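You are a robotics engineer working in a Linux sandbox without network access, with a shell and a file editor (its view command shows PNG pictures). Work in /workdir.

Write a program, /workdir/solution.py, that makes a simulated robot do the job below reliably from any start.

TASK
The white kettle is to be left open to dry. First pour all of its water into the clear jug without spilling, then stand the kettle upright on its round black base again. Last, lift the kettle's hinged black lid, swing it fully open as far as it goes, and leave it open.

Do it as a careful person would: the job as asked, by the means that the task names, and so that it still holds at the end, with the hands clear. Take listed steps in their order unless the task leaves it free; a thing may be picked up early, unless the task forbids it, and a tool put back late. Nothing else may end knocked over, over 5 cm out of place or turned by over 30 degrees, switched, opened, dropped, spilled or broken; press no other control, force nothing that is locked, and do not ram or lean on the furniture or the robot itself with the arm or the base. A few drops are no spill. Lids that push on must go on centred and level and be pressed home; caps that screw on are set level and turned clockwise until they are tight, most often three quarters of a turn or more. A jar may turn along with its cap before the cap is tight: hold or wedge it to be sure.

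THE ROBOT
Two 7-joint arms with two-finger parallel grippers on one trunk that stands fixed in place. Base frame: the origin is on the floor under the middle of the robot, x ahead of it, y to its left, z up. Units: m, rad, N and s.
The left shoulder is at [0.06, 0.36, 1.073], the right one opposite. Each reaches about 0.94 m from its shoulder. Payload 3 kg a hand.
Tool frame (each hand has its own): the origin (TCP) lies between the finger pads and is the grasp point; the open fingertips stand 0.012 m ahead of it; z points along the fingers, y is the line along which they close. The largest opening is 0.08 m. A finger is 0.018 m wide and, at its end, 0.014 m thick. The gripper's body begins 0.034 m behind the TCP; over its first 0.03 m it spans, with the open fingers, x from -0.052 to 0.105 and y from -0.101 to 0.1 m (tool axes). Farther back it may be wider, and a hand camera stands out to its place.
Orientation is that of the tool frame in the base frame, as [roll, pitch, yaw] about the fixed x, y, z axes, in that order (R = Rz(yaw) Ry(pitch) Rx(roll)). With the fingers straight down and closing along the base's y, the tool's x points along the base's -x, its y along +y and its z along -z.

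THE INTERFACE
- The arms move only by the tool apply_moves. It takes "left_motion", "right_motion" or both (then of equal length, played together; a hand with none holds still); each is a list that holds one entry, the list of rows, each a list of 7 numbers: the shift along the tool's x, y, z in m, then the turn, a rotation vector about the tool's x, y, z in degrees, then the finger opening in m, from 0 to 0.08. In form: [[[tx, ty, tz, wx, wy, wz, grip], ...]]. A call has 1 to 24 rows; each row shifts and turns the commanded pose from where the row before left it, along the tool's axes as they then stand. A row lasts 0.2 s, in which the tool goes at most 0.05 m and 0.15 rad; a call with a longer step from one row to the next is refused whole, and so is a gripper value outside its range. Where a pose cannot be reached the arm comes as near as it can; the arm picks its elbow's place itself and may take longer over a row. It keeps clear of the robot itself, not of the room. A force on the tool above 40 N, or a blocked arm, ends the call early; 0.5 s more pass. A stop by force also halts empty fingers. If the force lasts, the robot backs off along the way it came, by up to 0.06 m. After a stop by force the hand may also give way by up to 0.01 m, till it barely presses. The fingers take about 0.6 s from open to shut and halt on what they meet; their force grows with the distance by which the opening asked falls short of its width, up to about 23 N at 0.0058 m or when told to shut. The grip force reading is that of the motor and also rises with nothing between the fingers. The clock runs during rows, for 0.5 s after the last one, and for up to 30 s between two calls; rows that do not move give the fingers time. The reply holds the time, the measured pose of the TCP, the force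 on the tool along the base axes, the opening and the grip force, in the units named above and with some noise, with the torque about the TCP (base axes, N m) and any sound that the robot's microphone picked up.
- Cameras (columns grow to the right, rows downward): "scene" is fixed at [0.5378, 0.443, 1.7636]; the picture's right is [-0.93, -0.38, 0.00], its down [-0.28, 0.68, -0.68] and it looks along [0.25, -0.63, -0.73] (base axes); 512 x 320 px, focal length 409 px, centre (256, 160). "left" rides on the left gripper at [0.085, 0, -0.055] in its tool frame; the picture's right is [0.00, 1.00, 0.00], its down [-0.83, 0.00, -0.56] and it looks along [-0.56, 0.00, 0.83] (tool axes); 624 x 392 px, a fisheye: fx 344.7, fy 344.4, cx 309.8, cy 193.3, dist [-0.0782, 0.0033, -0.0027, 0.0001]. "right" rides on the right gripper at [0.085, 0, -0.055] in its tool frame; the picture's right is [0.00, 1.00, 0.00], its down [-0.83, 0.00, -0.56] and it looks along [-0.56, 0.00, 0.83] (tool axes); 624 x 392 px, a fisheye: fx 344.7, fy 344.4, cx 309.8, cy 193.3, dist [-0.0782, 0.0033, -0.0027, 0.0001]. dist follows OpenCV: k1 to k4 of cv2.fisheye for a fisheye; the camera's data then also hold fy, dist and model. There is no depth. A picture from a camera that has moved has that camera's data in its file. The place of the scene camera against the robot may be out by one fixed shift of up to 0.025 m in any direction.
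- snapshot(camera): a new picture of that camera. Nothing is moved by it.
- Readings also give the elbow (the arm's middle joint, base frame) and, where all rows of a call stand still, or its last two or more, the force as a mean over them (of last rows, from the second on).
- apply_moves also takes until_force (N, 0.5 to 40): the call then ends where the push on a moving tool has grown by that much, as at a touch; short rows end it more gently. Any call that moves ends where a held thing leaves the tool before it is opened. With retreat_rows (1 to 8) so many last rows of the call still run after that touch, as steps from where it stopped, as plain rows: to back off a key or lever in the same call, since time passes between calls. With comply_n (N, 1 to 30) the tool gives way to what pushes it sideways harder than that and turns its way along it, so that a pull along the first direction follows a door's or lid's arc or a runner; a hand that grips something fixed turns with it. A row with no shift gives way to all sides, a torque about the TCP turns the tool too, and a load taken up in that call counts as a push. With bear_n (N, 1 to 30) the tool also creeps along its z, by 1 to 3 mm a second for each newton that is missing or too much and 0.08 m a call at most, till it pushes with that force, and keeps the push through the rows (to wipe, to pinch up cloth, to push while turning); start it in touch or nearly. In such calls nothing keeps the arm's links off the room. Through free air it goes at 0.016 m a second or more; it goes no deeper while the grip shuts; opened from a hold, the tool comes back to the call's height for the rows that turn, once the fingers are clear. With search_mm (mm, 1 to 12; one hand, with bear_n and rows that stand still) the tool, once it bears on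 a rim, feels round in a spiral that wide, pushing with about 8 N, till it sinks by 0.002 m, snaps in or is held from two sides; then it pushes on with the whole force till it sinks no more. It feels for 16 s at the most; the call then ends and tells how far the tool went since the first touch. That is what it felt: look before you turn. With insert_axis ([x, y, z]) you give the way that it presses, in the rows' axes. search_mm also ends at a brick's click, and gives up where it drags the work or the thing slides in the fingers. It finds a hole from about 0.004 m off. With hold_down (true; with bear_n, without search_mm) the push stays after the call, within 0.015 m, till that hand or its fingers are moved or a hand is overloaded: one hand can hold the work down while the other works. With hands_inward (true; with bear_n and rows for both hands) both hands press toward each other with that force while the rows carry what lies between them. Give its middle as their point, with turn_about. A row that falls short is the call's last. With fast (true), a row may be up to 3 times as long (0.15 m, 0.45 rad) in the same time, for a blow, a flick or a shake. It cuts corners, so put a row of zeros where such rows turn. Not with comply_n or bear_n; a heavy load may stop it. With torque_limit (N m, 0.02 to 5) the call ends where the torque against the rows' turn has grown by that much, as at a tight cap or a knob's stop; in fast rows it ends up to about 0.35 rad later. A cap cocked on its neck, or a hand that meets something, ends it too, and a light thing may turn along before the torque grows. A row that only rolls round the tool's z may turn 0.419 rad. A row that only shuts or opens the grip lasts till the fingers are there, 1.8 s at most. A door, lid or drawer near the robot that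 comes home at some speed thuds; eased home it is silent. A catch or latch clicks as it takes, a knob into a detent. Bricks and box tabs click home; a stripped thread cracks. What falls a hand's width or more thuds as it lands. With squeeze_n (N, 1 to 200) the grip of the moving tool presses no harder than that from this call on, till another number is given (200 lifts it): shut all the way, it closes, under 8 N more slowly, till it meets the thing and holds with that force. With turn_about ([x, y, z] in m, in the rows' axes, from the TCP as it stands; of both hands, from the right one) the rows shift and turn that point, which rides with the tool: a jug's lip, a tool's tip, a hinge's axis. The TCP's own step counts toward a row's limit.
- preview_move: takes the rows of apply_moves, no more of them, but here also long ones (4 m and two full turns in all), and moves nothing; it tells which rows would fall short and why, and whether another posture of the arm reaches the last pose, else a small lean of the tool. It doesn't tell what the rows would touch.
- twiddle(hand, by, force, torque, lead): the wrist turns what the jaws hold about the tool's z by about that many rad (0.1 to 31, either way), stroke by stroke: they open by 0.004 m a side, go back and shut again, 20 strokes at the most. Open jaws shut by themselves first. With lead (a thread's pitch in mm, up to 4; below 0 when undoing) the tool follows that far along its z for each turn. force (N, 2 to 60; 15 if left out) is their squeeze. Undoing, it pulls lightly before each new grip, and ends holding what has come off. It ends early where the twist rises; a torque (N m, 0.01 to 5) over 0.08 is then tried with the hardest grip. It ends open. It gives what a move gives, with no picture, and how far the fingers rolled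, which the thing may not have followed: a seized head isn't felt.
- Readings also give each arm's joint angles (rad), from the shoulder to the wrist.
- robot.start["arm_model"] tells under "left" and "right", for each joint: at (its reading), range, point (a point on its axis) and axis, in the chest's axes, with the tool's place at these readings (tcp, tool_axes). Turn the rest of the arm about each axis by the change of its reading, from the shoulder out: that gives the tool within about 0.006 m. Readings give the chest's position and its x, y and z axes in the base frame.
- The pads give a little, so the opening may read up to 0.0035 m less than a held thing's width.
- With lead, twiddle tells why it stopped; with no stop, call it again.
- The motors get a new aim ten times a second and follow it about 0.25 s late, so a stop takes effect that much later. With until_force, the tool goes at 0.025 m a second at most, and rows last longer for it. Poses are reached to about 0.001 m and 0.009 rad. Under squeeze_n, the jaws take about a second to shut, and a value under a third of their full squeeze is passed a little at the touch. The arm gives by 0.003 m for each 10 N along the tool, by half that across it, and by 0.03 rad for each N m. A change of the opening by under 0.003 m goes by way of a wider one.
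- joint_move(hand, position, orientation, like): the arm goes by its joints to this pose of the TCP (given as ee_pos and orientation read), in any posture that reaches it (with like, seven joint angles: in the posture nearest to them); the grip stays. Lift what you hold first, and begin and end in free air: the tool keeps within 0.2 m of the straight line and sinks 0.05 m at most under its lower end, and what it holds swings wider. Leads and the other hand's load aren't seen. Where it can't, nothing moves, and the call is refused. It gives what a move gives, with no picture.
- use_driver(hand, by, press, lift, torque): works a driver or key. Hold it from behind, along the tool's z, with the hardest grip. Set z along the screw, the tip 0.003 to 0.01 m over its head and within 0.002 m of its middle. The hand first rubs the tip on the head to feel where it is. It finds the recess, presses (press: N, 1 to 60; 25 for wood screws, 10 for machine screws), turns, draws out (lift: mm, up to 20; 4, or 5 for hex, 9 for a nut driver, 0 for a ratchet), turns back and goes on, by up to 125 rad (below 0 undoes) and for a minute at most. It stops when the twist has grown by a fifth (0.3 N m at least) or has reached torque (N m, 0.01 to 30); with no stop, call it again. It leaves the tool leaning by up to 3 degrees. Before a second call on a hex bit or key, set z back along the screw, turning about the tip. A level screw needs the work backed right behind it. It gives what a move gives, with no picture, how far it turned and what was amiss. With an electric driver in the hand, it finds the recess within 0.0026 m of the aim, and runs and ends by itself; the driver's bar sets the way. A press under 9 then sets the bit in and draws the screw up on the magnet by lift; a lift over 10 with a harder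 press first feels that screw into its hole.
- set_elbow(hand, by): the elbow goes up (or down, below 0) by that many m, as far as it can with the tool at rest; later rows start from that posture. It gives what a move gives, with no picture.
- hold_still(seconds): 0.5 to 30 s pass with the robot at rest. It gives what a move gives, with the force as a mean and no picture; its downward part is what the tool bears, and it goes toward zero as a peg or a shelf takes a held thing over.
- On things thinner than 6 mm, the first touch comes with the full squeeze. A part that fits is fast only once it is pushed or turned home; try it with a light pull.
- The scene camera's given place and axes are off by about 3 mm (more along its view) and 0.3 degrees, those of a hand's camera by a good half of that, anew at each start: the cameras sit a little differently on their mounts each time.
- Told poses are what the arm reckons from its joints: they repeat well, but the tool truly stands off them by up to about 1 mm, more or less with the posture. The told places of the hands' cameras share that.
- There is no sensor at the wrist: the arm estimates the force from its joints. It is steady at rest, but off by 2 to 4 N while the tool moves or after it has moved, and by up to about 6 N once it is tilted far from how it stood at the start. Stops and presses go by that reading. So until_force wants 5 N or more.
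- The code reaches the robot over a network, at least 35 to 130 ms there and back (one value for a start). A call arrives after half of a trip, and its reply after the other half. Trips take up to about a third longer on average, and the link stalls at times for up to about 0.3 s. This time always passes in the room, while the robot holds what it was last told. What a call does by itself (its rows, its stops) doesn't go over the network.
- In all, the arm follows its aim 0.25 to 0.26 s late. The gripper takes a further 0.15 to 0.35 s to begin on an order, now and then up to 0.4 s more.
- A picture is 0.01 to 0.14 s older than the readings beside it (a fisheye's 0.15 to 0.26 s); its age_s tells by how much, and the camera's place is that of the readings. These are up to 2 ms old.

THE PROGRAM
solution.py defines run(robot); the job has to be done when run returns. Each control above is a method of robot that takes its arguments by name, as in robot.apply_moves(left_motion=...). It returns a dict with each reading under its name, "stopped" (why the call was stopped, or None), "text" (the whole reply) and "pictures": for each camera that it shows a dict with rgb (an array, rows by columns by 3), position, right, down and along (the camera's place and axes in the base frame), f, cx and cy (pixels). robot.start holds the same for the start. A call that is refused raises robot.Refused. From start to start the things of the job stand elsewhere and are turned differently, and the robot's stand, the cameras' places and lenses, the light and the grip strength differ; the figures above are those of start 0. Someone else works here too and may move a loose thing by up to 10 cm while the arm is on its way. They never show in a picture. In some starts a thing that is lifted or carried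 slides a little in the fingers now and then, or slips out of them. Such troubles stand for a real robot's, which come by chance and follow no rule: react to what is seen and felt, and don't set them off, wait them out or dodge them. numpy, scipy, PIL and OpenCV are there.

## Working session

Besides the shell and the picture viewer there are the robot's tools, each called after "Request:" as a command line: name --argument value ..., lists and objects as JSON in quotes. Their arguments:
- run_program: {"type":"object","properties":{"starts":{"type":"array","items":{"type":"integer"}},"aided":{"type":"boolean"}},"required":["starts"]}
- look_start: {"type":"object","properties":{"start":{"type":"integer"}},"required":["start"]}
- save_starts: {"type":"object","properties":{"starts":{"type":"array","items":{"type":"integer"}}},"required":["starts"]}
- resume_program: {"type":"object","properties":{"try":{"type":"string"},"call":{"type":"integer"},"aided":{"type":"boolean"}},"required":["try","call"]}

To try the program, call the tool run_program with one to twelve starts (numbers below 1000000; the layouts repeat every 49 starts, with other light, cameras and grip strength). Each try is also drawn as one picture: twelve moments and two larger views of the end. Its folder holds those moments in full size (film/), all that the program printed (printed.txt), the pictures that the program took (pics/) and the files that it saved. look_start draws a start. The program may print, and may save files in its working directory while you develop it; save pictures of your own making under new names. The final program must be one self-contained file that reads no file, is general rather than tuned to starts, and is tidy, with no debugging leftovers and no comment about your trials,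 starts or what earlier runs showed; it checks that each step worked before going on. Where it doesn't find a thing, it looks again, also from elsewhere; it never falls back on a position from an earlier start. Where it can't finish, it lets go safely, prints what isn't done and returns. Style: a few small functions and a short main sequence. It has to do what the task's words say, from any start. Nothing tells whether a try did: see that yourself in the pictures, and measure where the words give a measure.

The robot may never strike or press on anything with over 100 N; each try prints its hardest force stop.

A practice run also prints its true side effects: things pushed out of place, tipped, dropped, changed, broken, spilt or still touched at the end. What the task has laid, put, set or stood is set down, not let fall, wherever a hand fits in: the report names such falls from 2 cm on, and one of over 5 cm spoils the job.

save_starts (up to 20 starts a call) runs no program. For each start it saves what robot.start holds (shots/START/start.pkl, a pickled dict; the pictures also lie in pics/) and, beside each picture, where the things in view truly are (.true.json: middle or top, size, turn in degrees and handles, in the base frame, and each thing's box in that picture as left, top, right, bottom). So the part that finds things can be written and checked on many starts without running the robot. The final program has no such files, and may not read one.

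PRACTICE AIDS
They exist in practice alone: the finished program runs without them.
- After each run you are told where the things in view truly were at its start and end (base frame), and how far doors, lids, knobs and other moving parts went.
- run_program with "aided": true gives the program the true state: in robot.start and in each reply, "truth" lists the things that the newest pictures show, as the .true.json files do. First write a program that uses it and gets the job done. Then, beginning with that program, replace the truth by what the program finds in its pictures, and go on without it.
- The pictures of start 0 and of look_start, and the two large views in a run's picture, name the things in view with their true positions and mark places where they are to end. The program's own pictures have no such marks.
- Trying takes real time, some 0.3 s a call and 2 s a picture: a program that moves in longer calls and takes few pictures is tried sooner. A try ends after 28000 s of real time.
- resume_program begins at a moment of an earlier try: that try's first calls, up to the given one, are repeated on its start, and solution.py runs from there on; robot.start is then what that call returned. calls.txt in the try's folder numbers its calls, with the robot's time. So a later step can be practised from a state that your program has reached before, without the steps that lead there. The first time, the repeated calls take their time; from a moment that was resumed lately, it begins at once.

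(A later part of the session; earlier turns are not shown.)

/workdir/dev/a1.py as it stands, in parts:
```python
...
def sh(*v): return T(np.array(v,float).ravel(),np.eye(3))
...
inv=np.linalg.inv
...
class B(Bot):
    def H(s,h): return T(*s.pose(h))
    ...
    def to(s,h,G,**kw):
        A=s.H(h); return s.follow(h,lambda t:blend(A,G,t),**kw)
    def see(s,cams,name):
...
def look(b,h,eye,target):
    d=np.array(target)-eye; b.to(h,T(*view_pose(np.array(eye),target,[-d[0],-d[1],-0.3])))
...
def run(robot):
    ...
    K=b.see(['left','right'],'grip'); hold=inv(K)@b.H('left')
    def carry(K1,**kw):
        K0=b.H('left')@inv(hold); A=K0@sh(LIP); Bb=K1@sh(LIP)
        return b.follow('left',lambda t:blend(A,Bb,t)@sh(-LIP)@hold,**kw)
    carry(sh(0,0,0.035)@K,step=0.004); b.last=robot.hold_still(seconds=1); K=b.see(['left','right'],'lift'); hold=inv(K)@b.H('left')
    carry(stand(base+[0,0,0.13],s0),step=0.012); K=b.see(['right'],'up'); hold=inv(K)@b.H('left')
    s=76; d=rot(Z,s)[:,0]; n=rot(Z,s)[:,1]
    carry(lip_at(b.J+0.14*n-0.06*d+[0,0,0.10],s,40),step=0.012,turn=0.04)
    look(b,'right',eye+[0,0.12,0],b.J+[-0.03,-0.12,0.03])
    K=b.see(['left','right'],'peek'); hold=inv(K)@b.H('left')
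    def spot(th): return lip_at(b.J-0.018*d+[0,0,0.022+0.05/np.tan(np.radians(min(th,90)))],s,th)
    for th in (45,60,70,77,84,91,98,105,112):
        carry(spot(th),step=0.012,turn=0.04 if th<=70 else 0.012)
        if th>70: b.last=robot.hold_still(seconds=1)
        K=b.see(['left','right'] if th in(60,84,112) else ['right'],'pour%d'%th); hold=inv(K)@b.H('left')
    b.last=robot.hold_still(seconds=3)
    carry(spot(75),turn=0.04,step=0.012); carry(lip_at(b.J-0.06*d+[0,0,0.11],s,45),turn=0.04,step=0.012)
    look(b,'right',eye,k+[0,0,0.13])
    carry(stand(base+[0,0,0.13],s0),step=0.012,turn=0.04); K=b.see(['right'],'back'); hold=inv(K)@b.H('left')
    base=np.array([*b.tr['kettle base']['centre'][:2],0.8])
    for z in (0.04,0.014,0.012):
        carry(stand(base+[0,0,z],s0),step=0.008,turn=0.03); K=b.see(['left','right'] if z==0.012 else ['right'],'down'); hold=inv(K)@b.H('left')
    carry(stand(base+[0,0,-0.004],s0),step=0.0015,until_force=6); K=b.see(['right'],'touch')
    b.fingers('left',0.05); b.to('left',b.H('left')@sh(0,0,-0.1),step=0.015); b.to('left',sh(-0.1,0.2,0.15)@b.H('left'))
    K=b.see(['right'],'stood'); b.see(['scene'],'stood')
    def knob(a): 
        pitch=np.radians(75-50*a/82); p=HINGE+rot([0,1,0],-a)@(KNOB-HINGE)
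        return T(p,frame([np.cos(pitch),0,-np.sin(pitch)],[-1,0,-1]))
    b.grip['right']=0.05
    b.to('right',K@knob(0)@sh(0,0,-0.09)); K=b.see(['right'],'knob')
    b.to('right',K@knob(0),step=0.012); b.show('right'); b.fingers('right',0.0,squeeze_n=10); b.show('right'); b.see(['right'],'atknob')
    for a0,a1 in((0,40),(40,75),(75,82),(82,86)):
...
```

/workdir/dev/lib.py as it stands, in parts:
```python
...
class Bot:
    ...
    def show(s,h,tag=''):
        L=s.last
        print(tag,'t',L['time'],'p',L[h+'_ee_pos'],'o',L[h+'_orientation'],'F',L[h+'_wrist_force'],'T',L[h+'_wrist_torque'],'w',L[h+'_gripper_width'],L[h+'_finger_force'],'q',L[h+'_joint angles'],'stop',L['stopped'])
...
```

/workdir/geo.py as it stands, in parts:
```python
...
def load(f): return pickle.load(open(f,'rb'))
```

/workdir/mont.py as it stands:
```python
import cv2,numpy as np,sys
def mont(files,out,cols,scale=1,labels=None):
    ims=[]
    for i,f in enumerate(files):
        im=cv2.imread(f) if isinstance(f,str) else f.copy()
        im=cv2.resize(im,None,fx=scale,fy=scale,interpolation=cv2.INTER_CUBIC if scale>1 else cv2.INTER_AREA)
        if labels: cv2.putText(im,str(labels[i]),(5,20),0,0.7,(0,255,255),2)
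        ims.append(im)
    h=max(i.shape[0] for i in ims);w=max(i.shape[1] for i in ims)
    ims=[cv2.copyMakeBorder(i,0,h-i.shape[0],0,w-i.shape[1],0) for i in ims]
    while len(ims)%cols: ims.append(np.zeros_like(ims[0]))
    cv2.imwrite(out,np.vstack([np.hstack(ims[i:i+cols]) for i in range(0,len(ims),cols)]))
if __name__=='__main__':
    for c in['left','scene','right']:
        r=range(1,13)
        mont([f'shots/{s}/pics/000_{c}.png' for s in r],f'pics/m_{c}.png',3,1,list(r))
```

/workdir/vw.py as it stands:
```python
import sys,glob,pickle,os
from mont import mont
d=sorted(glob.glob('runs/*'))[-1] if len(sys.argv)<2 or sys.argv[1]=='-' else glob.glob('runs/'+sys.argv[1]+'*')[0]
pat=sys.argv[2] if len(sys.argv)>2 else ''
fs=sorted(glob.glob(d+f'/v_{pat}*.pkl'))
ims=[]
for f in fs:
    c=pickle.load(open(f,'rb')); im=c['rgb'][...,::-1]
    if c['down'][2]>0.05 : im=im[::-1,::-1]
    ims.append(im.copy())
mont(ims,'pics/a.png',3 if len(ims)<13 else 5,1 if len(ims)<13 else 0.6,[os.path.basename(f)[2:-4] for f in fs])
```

```bash
cd /workdir; python vw.py 010; python - <<'E'
import json
print(json.dumps(json.load(open('shots/3/pics/000_left.true.json')),indent=0)[:3500])
print(open('shots/3/pics/000_left.json').read())
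E
ls shots/3/pics; cat runs/010_start2/calls.txt | head -20
```

```text
{
"time_s": 0.0,
"things": [
{
"name": "kettle",
"centre": [
0.73,
-0.184,
0.914
],
"size": [
0.219,
0.156,
0.196
],
"yaw": -90.0,
"tilt": 0,
"foot_top_z": [
0.816,
1.012
],
"handles": [
[
0.73,
-0.277,
0.929
]
],
"box": [
126,
162,
240,
272
]
},
{
"name": "water jug",
"centre": [
0.808,
0.167,
0.905
],
"size": [
0.175,
0.119,
0.21
],
"yaw": -2.0,
"tilt": 0,
"foot_top_z": [
0.8,
1.01
],
"handles": [
[
0.888,
0.164,
0.934
]
],
"box": [
322,
189,
384,
297
]
},
{
"name": "kettle base",
"top": [
0.73,
-0.152,
0.817
],
"size": [
0.02,
0.02
],
"yaw": 180.0
},
{
"name": "kettle lid",
"centre": [
0.73,
-0.156,
1.015
],
"handles": [
[
0.73,
-0.139,
1.038
]
],
"moves": "turns",
"axis": [
1.0,
0.0,
0.0
],
"pivot": [
0.73,
-0.214,
1.015
],
"now": -0.0,
"shut_open": [
0.0,
82.0
],
"box": [
146,
228,
206,
278
]
}
]
}
{"position": [0.3182, 0.0823, 1.43], "right": [0.0021, 1.0, 0.0], "down": [0.8264, -0.0017, 0.5631], "along": [0.563, -0.0012, -0.8264], "f": 344.7, "cx": 309.8, "cy": 193.3, "fy": 344.4, "dist": [-0.0782, 0.0033, -0.0027, 0.0001], "model": "fisheye", "age_s": 0.182}
000_left.json
000_left.png
000_left.true.json
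000_right.json
000_right.png
000_right.true.json
000_scene.json
000_scene.png
000_scene.true.json
1 2.2 s apply_moves
2 2.3 s snapshot
3 5.3 s apply_moves
4 5.4 s snapshot
5 8.4 s apply_moves
6 8.5 s snapshot
7 10.9 s apply_moves
8 11.0 s snapshot
9 12.5 s apply_moves
10 16.9 s apply_moves
11 18.1 s apply_moves
12 19.5 s apply_moves
13 22.5 s apply_moves
14 22.6 s snapshot
15 26.7 s joint_move
16 28.3 s apply_moves
17 28.4 s snapshot
18 31.3 s apply_moves
19 32.7 s apply_moves
20 34.3 s hold_still
```

View /workdir/pics/a.png

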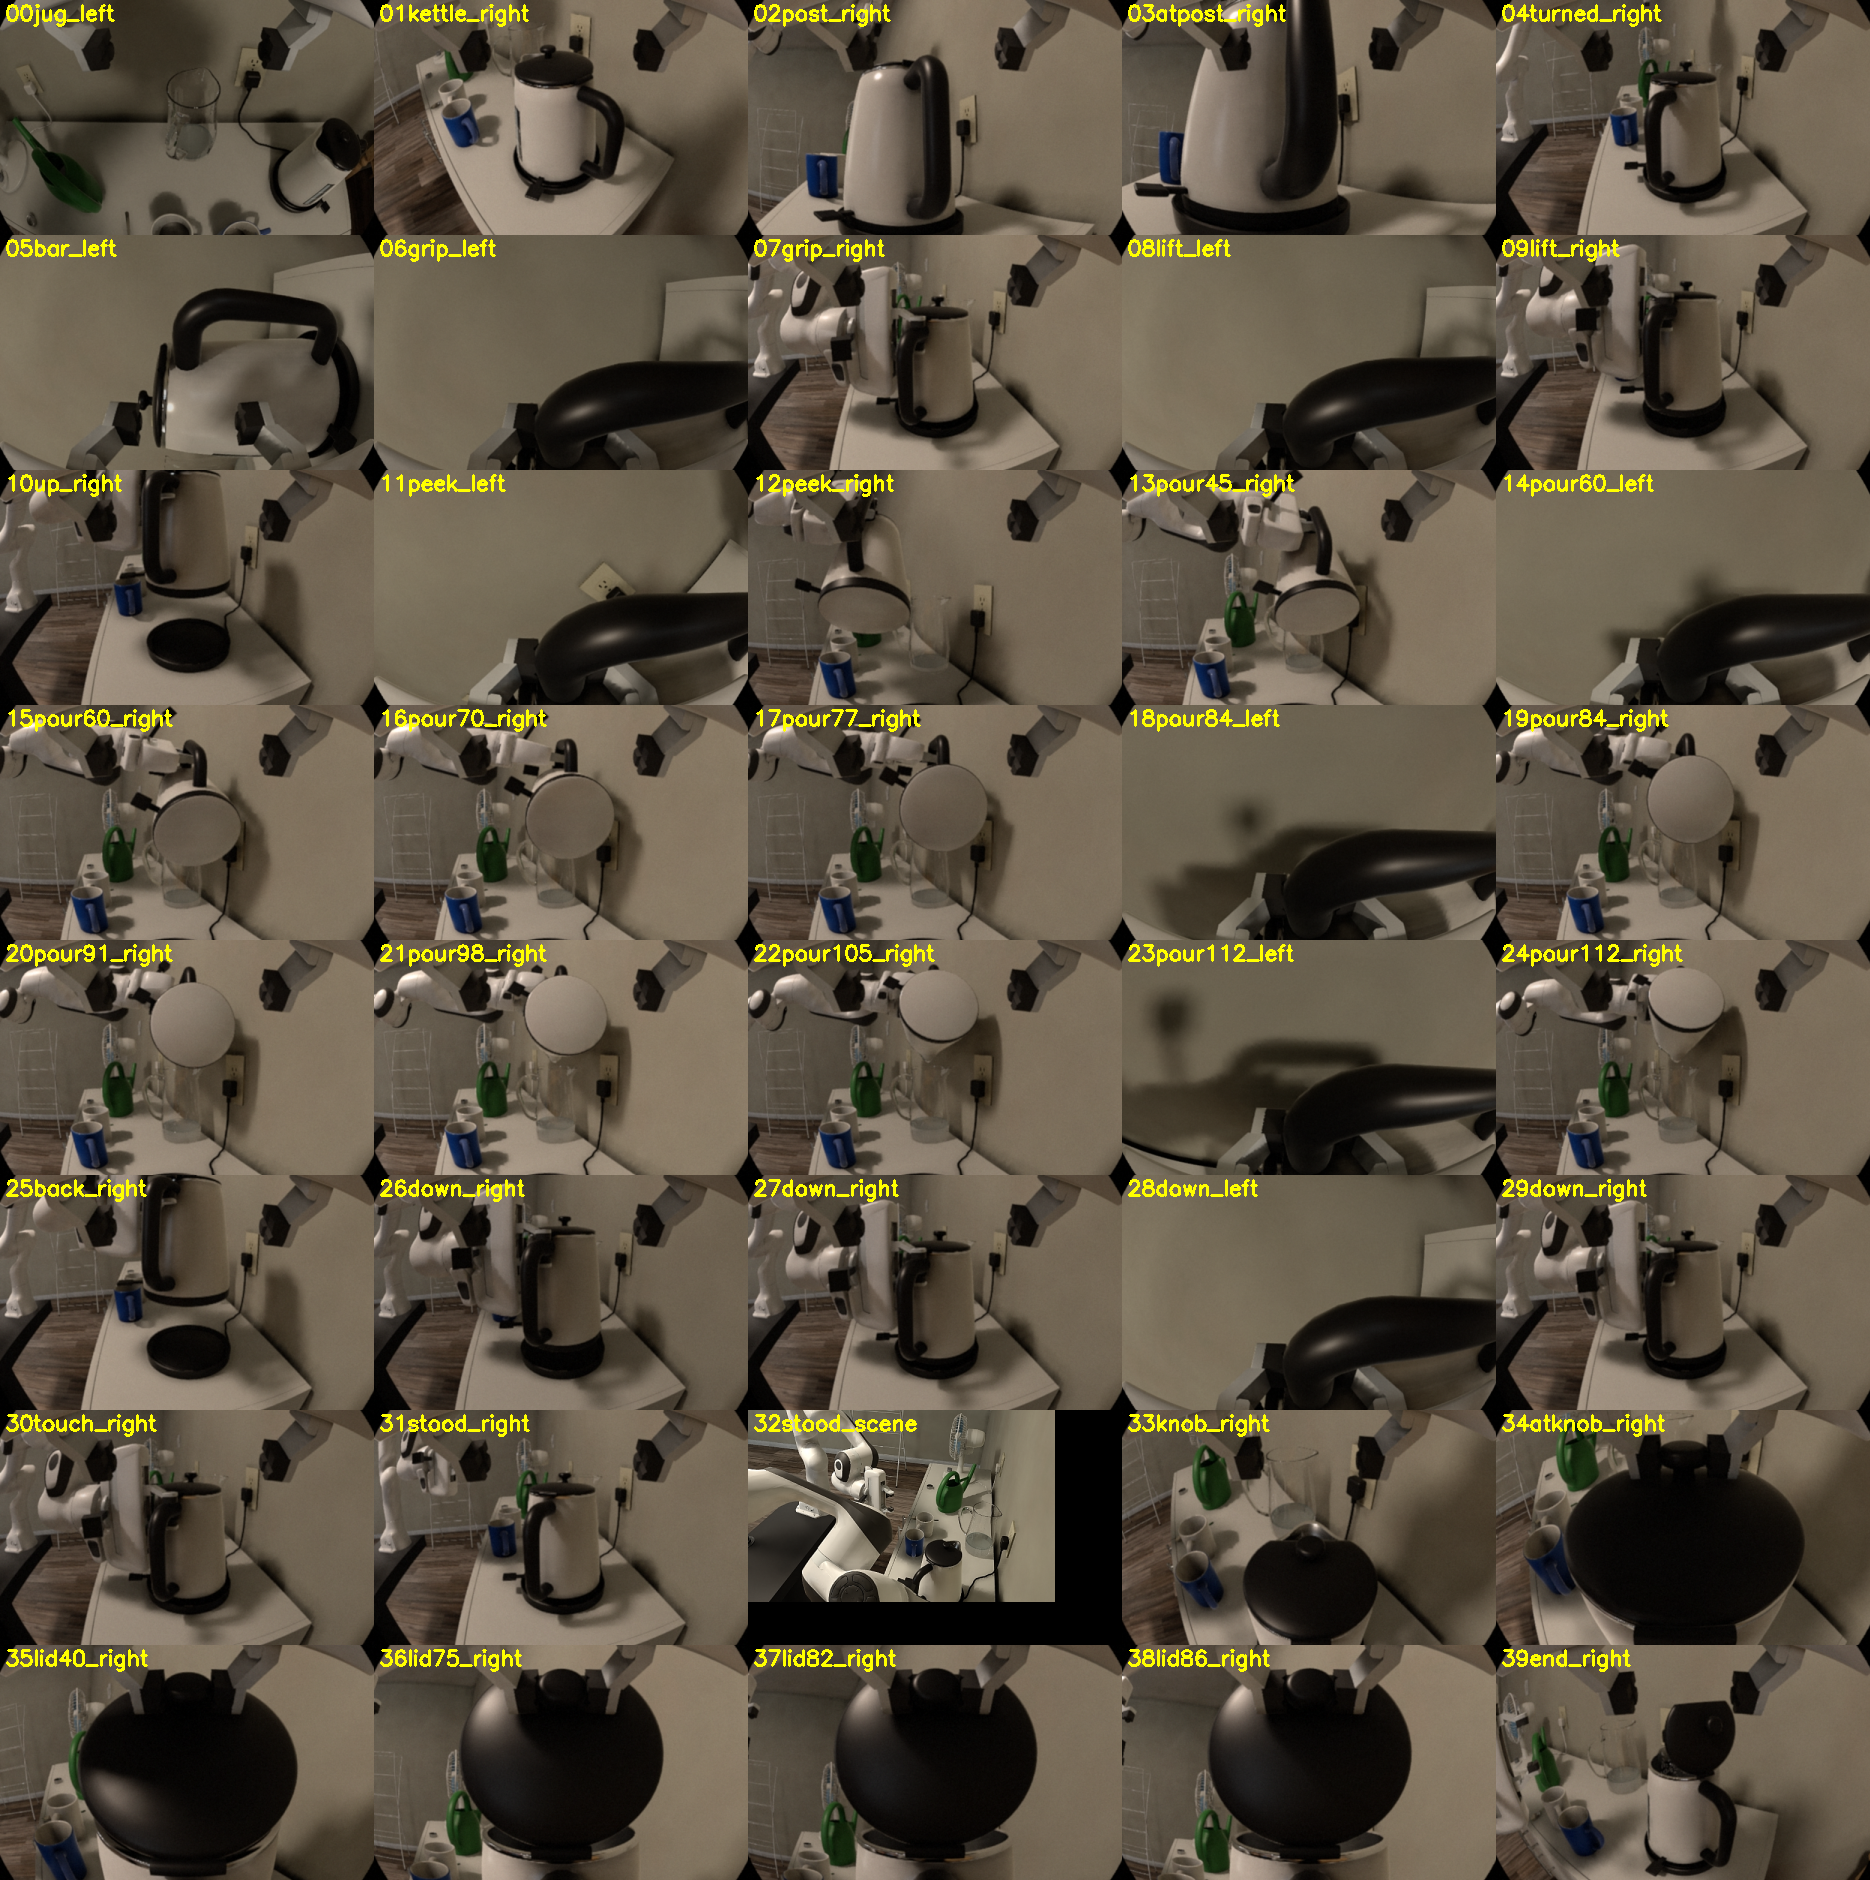

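```bash
cd /workdir; python - <<'E'
s=open('dev/a1.py').read()
s=s.replace("""    look(b,'right',eye+[0,0.12,0],b.J+[-0.03,-0.12,0.03])
    K=b.see(['left','right'],'peek'); hold=inv(K)@b.H('left')
""","""    def w2(): look(b,'right',b.J+[-0.27,-0.36,0.08],b.J+[0,-0.08,-0.03])
    def w3(): look(b,'right',b.J+[-0.03,-0.47,0.36],b.J+[-0.03,-0.10,0.03])
    def w1(): look(b,'right',b.J+[-0.08,-0.52,0.12],b.J+[-0.03,-0.12,0.0])
    w3(); b.show('right')
    K=b.see(['right'],'peek'); hold=inv(K)@b.H('left')
""")
s=s.replace("""'pour%d'%th); hold=inv(K)@b.H('left')
""","""'pour%d'%th); hold=inv(K)@b.H('left')
        if th in (60,91,112):
            w1(); w2(); b.show('right'); b.see(['right'],'side%d'%th); w1(); w3()
""")
s=s.replace("b.to('left',sh(-0.1,0.2,0.15)@b.H('left'))","b.to('left',sh(0,0,0.1)@b.H('left')); S=robot.start; b.last=robot.joint_move(hand='left',position=S['left_ee_pos'],orientation=S['left_orientation'],like=S['left_joint angles'])")
open('dev/a2.py','w').write(s)
E
cat dev/lib.py dev/a2.py > solution.py
```

```text
(no output)
```

Request:
run_program --starts '[3,4]' --aided true

```text
start 3: the program ran to its end; ended at 202 s after 114 calls; force stops 0; side effects: none; picture: runs/011_start3/film.png
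truly, at the start (base frame, m): kettle middle [0.73, -0.184, 0.914], turned -90.0 degrees; water jug middle [0.808, 0.167, 0.905], turned -2.0 degrees; kettle base top [0.73, -0.152, 0.817], turned 180.0 degrees; kettle lid middle [0.73, -0.156, 1.015], turned to -0.0 degrees (shut 0.0, open 82.0)
truly, at the end (base frame, m): kettle middle [0.712, -0.178, 0.914], turned -122.0 degrees; water jug middle [0.808, 0.167, 0.905], turned -2.0 degrees; kettle base top [0.73, -0.152, 0.817], turned 180.0 degrees; kettle lid middle [0.701, -0.197, 1.072], turned to 82.0 degrees (shut 0.0, open 82.0); kettle switch middle [0.618, -0.146, 0.838], turned to 0.0 degrees (shut 0.0, open 14.0); kettle base middle [0.73, -0.152, 0.811], turned -90.0 degrees; mug middle [0.6, 0.03, 0.847], turned -80.0 degrees
truly, parts that move: kettle lid turns from 0 (shut) to 82 (open) degrees: -0 at the start, -0 to 82 on the way, 82 at the end; kettle switch turns from 0 (shut) to 14 (open) degrees: 0 at the start, 0 to 0 on the way, 0 at the end
38 25.9 [ 0.4  0.8  0.6  1.4 -2.8  0.8 -2.2]
down t 158.4 K [ 0.7307 -0.1506  0.8143] head 57.1 tilt 0.5 lid -0.0 tcp [-86.  -2. 195.] rel [3.6 1.1 3.9] lip [ -13. -256.   15.] Fz -9.2 w 0.0238 25.7 [ 0.4  0.9  0.6  1.4 -2.8  0.9 -2.2]
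down t 159.5 K [ 0.7298 -0.1532  0.8116] head 56.5 tilt 0.4 lid -0.0 tcp [-86.  -2. 195.] rel [3.6 1.5 3.9] lip [ -11. -257.   11.] Fz -9.9 w 0.0238 26.3 [ 0.4  0.9  0.6  1.4 -2.8  0.9 -2.2]
STOP stopped in row 15 (left hand): the force on the tool changed by as much as was asked; the commanded pose now lies on the row's line, as far along as the tool got
touch t 163.4 K [ 0.7301 -0.1527  0.7998] head 57.1 tilt 0.2 lid -0.0 tcp [-86.  -2. 195.] rel [3.7 1.5 3.8] lip [ -12. -256.   -0.] Fz -6.0 w 0.0238 26.4 [ 0.4  0.9  0.5  1.4 -2.8  0.9 -2.1]
stood t 174.6 K [ 0.7301 -0.1527  0.7998] head 57.1 tilt 0.2 lid -0.0 
stood t 174.6 K [ 0.7301 -0.1527  0.7998] head 57.1 tilt 0.2 lid -0.0 
knob t 177.6 K [ 0.7301 -0.1527  0.7998] head 57.1 tilt 0.2 lid -0.0 
 t 180.5 p [0.7366, -0.1406, 1.0381] o [-3.14, 0.26, -2.143] F [-1.9, -2.2, 1.8] T [0.04, -0.11, 0.27] w 0.0499 0.0 q [0.016, 0.443, 0.312, 1.627, 0.045, 0.892, -0.737] stop None
 t 182.9 p [0.7369, -0.1406, 1.0378] o [-3.135, 0.262, -2.141] F [-1.0, -2.2, 0.2] T [0.13, -0.07, 0.29] w 0.0234 9.7 q [0.017, 0.442, 0.312, 1.632, 0.044, 0.883, -0.737] stop None
atknob t 182.9 K [ 0.7301 -0.1516  0.8001] head 57.2 tilt 0.1 lid -0.0 
 t 186.6 p [0.719, -0.168, 1.0806] o [-3.141, 0.687, -2.145] F [0.5, -1.0, 1.5] T [0.25, 0.22, 0.2] w 0.0234 8.7 q [-0.262, 0.255, 0.525, 1.923, 0.649, 0.579, -1.255] stop None
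lid40 t 186.6 K [ 0.7291 -0.1524  0.7998] head 57.3 tilt 0.2 lid 40.0 
 t 189.9 p [0.6944, -0.2064, 1.0936] o [-3.129, 1.058, -2.134] F [1.0, -3.8, 1.0] T [0.11, 0.23, 0.28] w 0.0234 8.9 q [-0.478, 0.141, 0.635, 2.073, 1.396, 0.663, -1.939] stop None
lid75 t 189.9 K [ 0.7291 -0.1524  0.7998] head 57.3 tilt 0.2 lid 75.3 
 t 191.4 p [0.6896, -0.2136, 1.0928] o [-3.135, 1.127, -2.142] F [-0.5, -1.4, 3.3] T [0.06, 0.19, 0.37] w 0.0234 8.9 q [-0.504, 0.129, 0.632, 2.101, 1.508, 0.717, -2.042] stop None
lid82 t 191.4 K [ 0.7286 -0.1527  0.7996] head 57.1 tilt 0.3 lid 81.4 
 t 192.7 p [0.6861, -0.2173, 1.0926] o [-3.131, 1.182, -2.128] F [2.4, -1.0, 4.9] T [0.01, 0.14, 0.44] w 0.0234 9.5 q [-0.524, 0.124, 0.625, 2.117, 1.571, 0.771, -2.11] stop None
lid86 t 192.7 K [ 0.729  -0.153   0.8003] head 57.3 tilt 0.7 lid 82.0 
end t 201.9 K [ 0.7289 -0.1519  0.7997] head 57.5 tilt 0.3 lid 82.0

start 4: the program ran to its end; ended at 199 s after 114 calls; force stops 0; side effects: none; picture: runs/011_start4/film.png
truly, at the start (base frame, m): kettle middle [0.73, -0.134, 0.914], turned -90.0 degrees; water jug middle [0.861, 0.194, 0.905], turned 57.0 degrees; kettle lid middle [0.731, -0.106, 1.015], turned to -0.0 degrees (shut 0.0, open 82.0)
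truly, at the end (base frame, m): kettle middle [0.713, -0.13, 0.914], turned -123.0 degrees; water jug middle [0.861, 0.194, 0.905], turned 57.0 degrees; kettle lid middle [0.701, -0.149, 1.072], turned to 82.0 degrees (shut 0.0, open 82.0); kettle switch middle [0.619, -0.098, 0.838], turned to 0.0 degrees (shut 0.0, open 14.0); kettle base middle [0.73, -0.102, 0.811], turned -90.0 degrees; mug middle [0.6, 0.08, 0.847], turned -80.0 degrees
truly, parts that move: kettle lid turns from 0 (shut) to 82 (open) degrees: -0 at the start, -0 to 82 on the way, 82 at the end; kettle switch turns from 0 (shut) to 14 (open) degrees: 0 at the start, 0 to 0 on the way, 0 at the end
 -5.3 w 0.0237 31.9 [ 0.4  0.7  0.4  1.6 -2.8  0.8 -2.1]
down t 153.7 K [ 0.7301 -0.1006  0.8141] head 57.2 tilt 0.1 lid -0.0 tcp [-87.  -3. 194.] rel [3.  1.9 2.4] lip [ -77. -210.   14.] Fz -4.3 w 0.0237 32.6 [ 0.4  0.7  0.4  1.6 -2.8  0.8 -2. ]
down t 154.8 K [ 0.7302 -0.1014  0.8128] head 57.1 tilt 0.4 lid -0.0 tcp [-86.  -2. 195.] rel [2.9 1.7 2.6] lip [ -77. -212.   13.] Fz -5.0 w 0.0237 32.4 [ 0.4  0.7  0.4  1.6 -2.8  0.8 -2. ]
STOP stopped in row 14 (left hand): the force on the tool changed by as much as was asked; the commanded pose now lies on the row's line, as far along as the tool got
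touch t 158.6 K [ 0.7304 -0.1027  0.7999] head 56.8 tilt 0.1 lid -0.0 tcp [-87.  -2. 195.] rel [3.  1.8 2.4] lip [ -76. -212.   -0.] Fz -1.1 w 0.0237 32.1 [ 0.4  0.7  0.4  1.6 -2.8  0.9 -2. ]
stood t 169.7 K [ 0.7299 -0.1027  0.7998] head 56.8 tilt 0.3 lid -0.0 
stood t 169.7 K [ 0.7299 -0.1027  0.7998] head 56.8 tilt 0.3 lid -0.0 
knob t 172.8 K [ 0.7299 -0.1027  0.7998] head 56.8 tilt 0.3 lid -0.0 
 t 175.8 p [0.7379, -0.0898, 1.038] o [3.135, 0.262, -2.147] F [0.2, -0.1, 1.6] T [0.0, -0.03, 0.19] w 0.0499 0.0 q [0.253, 0.487, 0.117, 1.538, 0.136, 0.918, -0.717] stop None
 t 178.6 p [0.7383, -0.09, 1.0381] o [3.135, 0.262, -2.147] F [-0.5, -0.4, 0.7] T [0.06, -0.15, 0.16] w 0.0234 8.4 q [0.253, 0.487, 0.117, 1.536, 0.136, 0.918, -0.717] stop None
atknob t 178.6 K [ 0.7299 -0.1027  0.7998] head 56.8 tilt 0.3 lid -0.0 
 t 182.5 p [0.7204, -0.1175, 1.0811] o [3.14, 0.678, -2.152] F [0.6, 0.9, -0.6] T [0.29, 0.06, 0.01] w 0.0234 8.7 q [0.031, 0.274, 0.302, 1.871, 0.658, 0.562, -1.176] stop None
lid40 t 182.5 K [ 0.7293 -0.1039  0.7998] head 56.7 tilt 0.2 lid 39.3 
 t 185.9 p [0.6952, -0.1569, 1.0944] o [3.129, 1.061, -2.155] F [-1.2, -1.9, 3.1] T [0.48, -0.09, 0.05] w 0.0234 8.4 q [-0.18, 0.155, 0.428, 2.04, 1.452, 0.607, -1.915] stop None
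lid75 t 185.9 K [ 0.7289 -0.1037  0.8001] head 56.9 tilt 0.3 lid 74.7 
 t 187.5 p [0.6905, -0.1644, 1.0935] o [3.138, 1.129, -2.154] F [-2.2, -1.9, 4.5] T [0.42, 0.1, 0.02] w 0.0234 8.3 q [-0.204, 0.14, 0.426, 2.07, 1.578, 0.651, -2.033] stop None
lid82 t 187.5 K [ 0.7291 -0.1044  0.7998] head 57.3 tilt 0.2 lid 81.1 
 t 188.9 p [0.6888, -0.1682, 1.0933] o [-3.133, 1.171, -2.141] F [0.0, -2.4, 8.2] T [0.45, 0.0, 0.02] w 0.0234 8.9 q [-0.216, 0.134, 0.422, 2.084, 1.642, 0.684, -2.1] stop None
lid86 t 188.9 K [ 0.7297 -0.1046  0.8003] head 57.1 tilt 0.5 lid 82.0 
end t 198.4 K [ 0.7299 -0.1041  0.7996] head 57.3 tilt 0.3 lid 82.0
```

```bash
cd /workdir; head -42 runs/011_start3/printed.txt | cut -c1-260; grep -n "off\|!!!" runs/011*/printed.txt; python - <<'E'
import glob,pickle,os
from mont import mont
fs=[f for d in('runs/011_start3','runs/011_start4') for f in sorted(glob.glob(d+'/v_*right.pkl')) if any(k in f for k in('peek','side','pour60','pour91','pour112','pour45','pour77'))]
ims=[]
for f in fs:
    c=pickle.load(open(f,'rb')); im=c['rgb'][...,::-1]
    if c['down'][2]>0.05 : im=im[::-1,::-1]
    ims.append(im.copy())
mont(ims[:12],'pics/a.png',3,1,[os.path.basename(f)[2:-4] for f in fs])
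E
```

```text
jug t 3.2 K [ 0.73   -0.1525  0.7999] head 90.0 tilt 0.1 lid -0.0 
kettle t 6.3 K [ 0.73   -0.1525  0.7999] head 90.0 tilt 0.1 lid -0.0 
post t 9.2 K [ 0.73   -0.1525  0.7999] head 90.0 tilt 0.1 lid -0.0 
atpost t 11.7 K [ 0.73   -0.1525  0.7999] head 90.0 tilt 0.1 lid -0.0 
turned t 24.7 K [ 0.7263 -0.1517  0.7996] head 58.0 tilt 0.4 lid -0.0 
bar t 30.4 K [ 0.7263 -0.1517  0.7996] head 58.0 tilt 0.4 lid -0.0 
grip t 36.6 K [ 0.7263 -0.1517  0.7996] head 58.0 tilt 0.4 lid -0.0 tcp [-89.  -2. 194.] rel [0.3 0.7 0.2] lip [ -16. -254.   -1.] Fz -1.0 w 0.0254 26.0 [ 0.9  0.8 -0.1  1.4 -2.4  0.7 -2. ]
lift t 41.4 K [ 0.7197 -0.1654  0.8274] head 58.1 tilt 4.8 lid -0.0 tcp [-88.  -2. 195.] rel [ 0.3  4.2 -0.1] lip [ -15. -254.   20.] Fz -13.1 w 0.025 25.9 [ 0.9  0.8 -0.1  1.4 -2.4  0.6 -2. ]
up t 44.5 K [ 0.7137 -0.1738  0.9199] head 56.8 tilt 7.5 lid -0.0 tcp [-90.  -1. 195.] rel [-0.  11.7 -0.7] lip [ -15. -255.  108.] Fz -12.0 w 0.0269 26.4 [ 0.9  0.7 -0.2  1.3 -2.3  0.5 -2.2]
  off right 0.0591 4.0 [0.089, 0.714, -0.065, 0.459, 0.368, 1.915, -1.356] 
 t 55.3 p [0.7403, -0.2419, 1.2911] o [-3.136, 0.305, -1.607] F [-0.7, -2.8, 2.1] T [0.26, 0.06, 0.22] w 0.08 0.2 q [0.089, 0.714, -0.065, 0.459, 0.368, 1.915, -1.356] stop None
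peek t 55.3 K [ 0.5866 -0.0264  0.9923] head 75.4 tilt 35.8 lid -0.0 tcp [-91.  -2. 195.] rel [0.1 7.2 0. ] lip [-149.  -17.  108.] Fz -12.0 w 0.0257 26.2 [ 0.9 -0.1 -0.2  2.1 -2.1  0.6 -1.9]
pour45 t 59.6 K [ 0.7288 -0.0435  0.9864] head 75.9 tilt 44.5 lid -0.0 tcp [-91.  -2. 195.] rel [0.5 6.7 0.3] lip [ -5. -17.  73.] Fz -11.2 w 0.0257 26.1 [ 0.7  0.3 -0.3  1.7 -2.2  0.4 -1.6]
pour60 t 62.3 K [ 0.7293 -0.0439  1.0114] head 75.6 tilt 54.3 lid -0.0 tcp [-90.  -2. 194.] rel [0.3 1.1 0.8] lip [-1. -4. 63.] Fz -12.4 w 0.0257 26.0 [ 0.6  0.3 -0.2  1.6 -2.3  0.3 -1.2]
 t 67.0 p [0.5836, -0.1196, 1.1017] o [3.136, 0.695, -2.346] F [0.6, -4.8, 1.8] T [0.02, 0.16, 0.41] w 0.08 0.0 q [0.164, -0.148, 0.278, 2.36, 0.813, 0.367, -1.031] stop None
side60 t 67.0 K [ 0.7293 -0.0426  1.0106] head 75.6 tilt 53.9 lid -0.0 tcp [-90.  -2. 194.] rel [0.3 0.6 0.8] lip [-1. -4. 63.] Fz -11.3 w 0.0257 26.1 [ 0.6  0.3 -0.2  1.6 -2.3  0.3 -1.2]
  off right 0.0492 5.9 [0.075, 0.733, 0.058, 0.445, 0.316, 1.888, -1.314] 
pour70 t 75.3 K [ 0.7225 -0.0636  1.0494] head 75.7 tilt 69.4 lid -0.0 tcp [-89.  -2. 194.] rel [0.9 0.4 1.1] lip [ -6. -16.  43.] Fz -12.7 w 0.0257 26.4 [ 0.5  0.3 -0.2  1.6 -2.5  0.2 -0.9]
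pour77 t 80.6 K [ 0.7225 -0.0579  1.064 ] head 75.4 tilt 75.1 lid -0.0 tcp [-89.  -2. 194.] rel [ 1.4 -1.5  1.7] lip [ -6. -11.  35.] Fz -13.4 w 0.0265 26.0 [ 0.4  0.3 -0.1  1.6 -2.6  0.2 -0.6]
pour84 t 86.4 K [ 0.7262 -0.0483  1.0752] head 75.3 tilt 79.1 lid -0.0 tcp [-88.  -2. 194.] rel [ 1.9 -6.4  2.4] lip [-2. -4. 31.] Fz -11.6 w 0.0281 26.9 [ 0.3  0.3 -0.   1.6 -2.7  0.2 -0.4]
pour91 t 93.4 K [ 0.7276 -0.0461  1.1014] head 75.6 tilt 88.0 lid -0.0 tcp [-87.  -2. 194.] rel [ 2.2 -9.5  3. ] lip [-4. -9. 24.] Fz -12.1 w 0.0293 26.3 [ 0.2  0.3  0.1  1.6 -2.9  0.2 -0.1]
 t 98.1 p [0.5831, -0.1203, 1.1006] o [3.141, 0.7, -2.335] F [1.0, -3.0, 0.3] T [0.18, 0.21, 0.36] w 0.08 0.0 q [0.164, -0.15, 0.279, 2.363, 0.836, 0.363, -1.063] stop None
side91 t 98.1 K [ 0.7276 -0.0461  1.1014] head 75.6 tilt 88.0 lid -0.0 tcp [-87.  -2. 194.] rel [ 2.3 -9.6  2.9] lip [-4. -9. 24.] Fz -10.7 w 0.0293 25.8 [ 0.2  0.3  0.1  1.6 -2.9  0.2 -0.1]
  off right 0.0492 6.1 [0.066, 0.728, 0.08, 0.456, 0.305, 1.883, -1.311] 
pour98 t 109.5 K [ 0.7283 -0.0388  1.1333] head 75.5 tilt 97.3 lid 0.1 tcp [-87.  -2. 194.] rel [  2.9 -10.1   3.2] lip [ -7. -15.  22.] Fz -9.4 w 0.0296 25.9 [-0.3  0.3  0.6  1.6 -2.9  0.2 -0. ]
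pour105 t 115.2 K [ 0.7344 -0.0257  1.1595] head 75.9 tilt 105.2 lid 0.2 tcp [-87.  -2. 194.] rel [  3.1 -10.    3.4] lip [ -5. -17.  22.] Fz -9.1 w 0.0296 25.9 [-0.6  0.4  0.9  1.7 -2.9  0.3 -0.1]
pour112 t 120.5 K [ 0.7374 -0.0103  1.1778] head 75.4 tilt 111.6 lid 0.4 tcp [-87.  -2. 194.] rel [  3.6 -10.4   3.7] lip [ -5. -17.  21.] Fz -10.0 w 0.0296 25.9 [-0.8  0.5  1.1  1.7 -2.9  0.3 -0.1]
 t 125.2 p [0.5828, -0.12, 1.1009] o [3.136, 0.695, -2.339] F [0.3, -4.1, 0.8] T [0.34, 0.06, 0.34] w 0.08 0.1 q [-0.012, -0.159, 0.449, 2.356, 0.867, 0.389, -1.077] stop None
side112 t 125.2 K [ 0.7387 -0.0098  1.1776] head 75.6 tilt 111.4 lid 0.4 tcp [-87.  -2. 194.] rel [  3.1 -10.5   3.8] lip [ -3. -16.  22.] Fz -9.3 w 0.0296 25.5 [-0.8  0.5  1.1  1.7 -2.9  0.3 -0.1]
  off right 0.0511 6.2 [0.017, 0.738, 0.236, 0.456, 0.192, 1.876, -1.286] 
back t 152.8 K [ 0.7057 -0.1863  0.9149] head 56.1 tilt 11.4 lid -0.0 tcp [-86.  -2. 195.] rel [3.5 1.1 4. ] lip [ -14. -258.   96.] Fz -10.1 w 0.0238 25.7 [ 0.3  0.7  0.7  1.4 -2.7  0.7 -2.1]
down t 156.5 K [ 0.7284 -0.1532  0.8395] head 57.3 tilt 0.4 lid -0.0 tcp [-86.  -2. 195.] rel [3.7 1.4 3.8] lip [ -13. -256.   39.] Fz -9.2 w 0.0238 25.9 [ 0.4  0.8  0.6  1.4 -2.8  0.8 -2.2]
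down t 158.4 K [ 0.7307 -0.1506  0.8143] head 57.1 tilt 0.5 lid -0.0 tcp [-86.  -2. 195.] rel [3.6 1.1 3.9] lip [ -13. -256.   15.] Fz -9.2 w 0.0238 25.7 [ 0.4  0.9  0.6  1.4 -2.8  0.9 -2.2]
down t 159.5 K [ 0.7298 -0.1532  0.8116] head 56.5 tilt 0.4 lid -0.0 tcp [-86.  -2. 195.] rel [3.6 1.5 3.9] lip [ -11. -257.   11.] Fz -9.9 w 0.0238 26.3 [ 0.4  0.9  0.6  1.4 -2.8  0.9 -2.2]
STOP stopped in row 15 (left hand): the force on the tool changed by as much as was asked; the commanded pose now lies on the row's line, as far along as the tool got
touch t 163.4 K [ 0.7301 -0.1527  0.7998] head 57.1 tilt 0.2 lid -0.0 tcp [-86.  -2. 195.] rel [3.7 1.5 3.8] lip [ -12. -256.   -0.] Fz -6.0 w 0.0238 26.4 [ 0.4  0.9  0.5  1.4 -2.8  0.9 -2.1]
stood t 174.6 K [ 0.7301 -0.1527  0.7998] head 57.1 tilt 0.2 lid -0.0 
stood t 174.6 K [ 0.7301 -0.1527  0.7998] head 57.1 tilt 0.2 lid -0.0 
knob t 177.6 K [ 0.7301 -0.1527  0.7998] head 57.1 tilt 0.2 lid -0.0 
 t 180.5 p [0.7366, -0.1406, 1.0381] o [-3.14, 0.26, -2.143] F [-1.9, -2.2, 1.8] T [0.04, -0.11, 0.27] w 0.0499 0.0 q [0.016, 0.443, 0.312, 1.627, 0.045, 0.892, -0.737] stop None
 t 182.9 p [0.7369, -0.1406, 1.0378] o [-3.135, 0.262, -2.141] F [-1.0, -2.2, 0.2] T [0.13, -0.07, 0.29] w 0.0234 9.7 q [0.017, 0.442, 0.312, 1.632, 0.044, 0.883, -0.737] stop None
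atknob t 182.9 K [ 0.7301 -0.1516  0.8001] head 57.2 tilt 0.1 lid -0.0 
runs/011_start3/printed.txt:10:  off right 0.0591 4.0 [0.089, 0.714, -0.065, 0.459, 0.368, 1.915, -1.356] 
runs/011_start3/printed.txt:17:  off right 0.0492 5.9 [0.075, 0.733, 0.058, 0.445, 0.316, 1.888, -1.314] 
runs/011_start3/printed.txt:24:  off right 0.0492 6.1 [0.066, 0.728, 0.08, 0.456, 0.305, 1.883, -1.311] 
runs/011_start3/printed.txt:30:  off right 0.0511 6.2 [0.017, 0.738, 0.236, 0.456, 0.192, 1.876, -1.286] 
runs/011_start4/printed.txt:10:  off right 0.1072 7.6 [0.04, 0.777, -0.003, 0.469, 0.375, 1.829, -1.36] 
runs/011_start4/printed.txt:17:  off right 0.1155 14.5 [-0.014, 0.834, 0.173, 0.494, 0.358, 1.716, -1.333] 
runs/011_start4/printed.txt:24:  off right 0.1154 14.4 [-0.035, 0.831, 0.237, 0.504, 0.305, 1.709, -1.321] 
runs/011_start4/printed.txt:30:  off right 0.1166 14.6 [0.007, 0.848, 0.108, 0.468, 0.408, 1.735, -1.34] 
```

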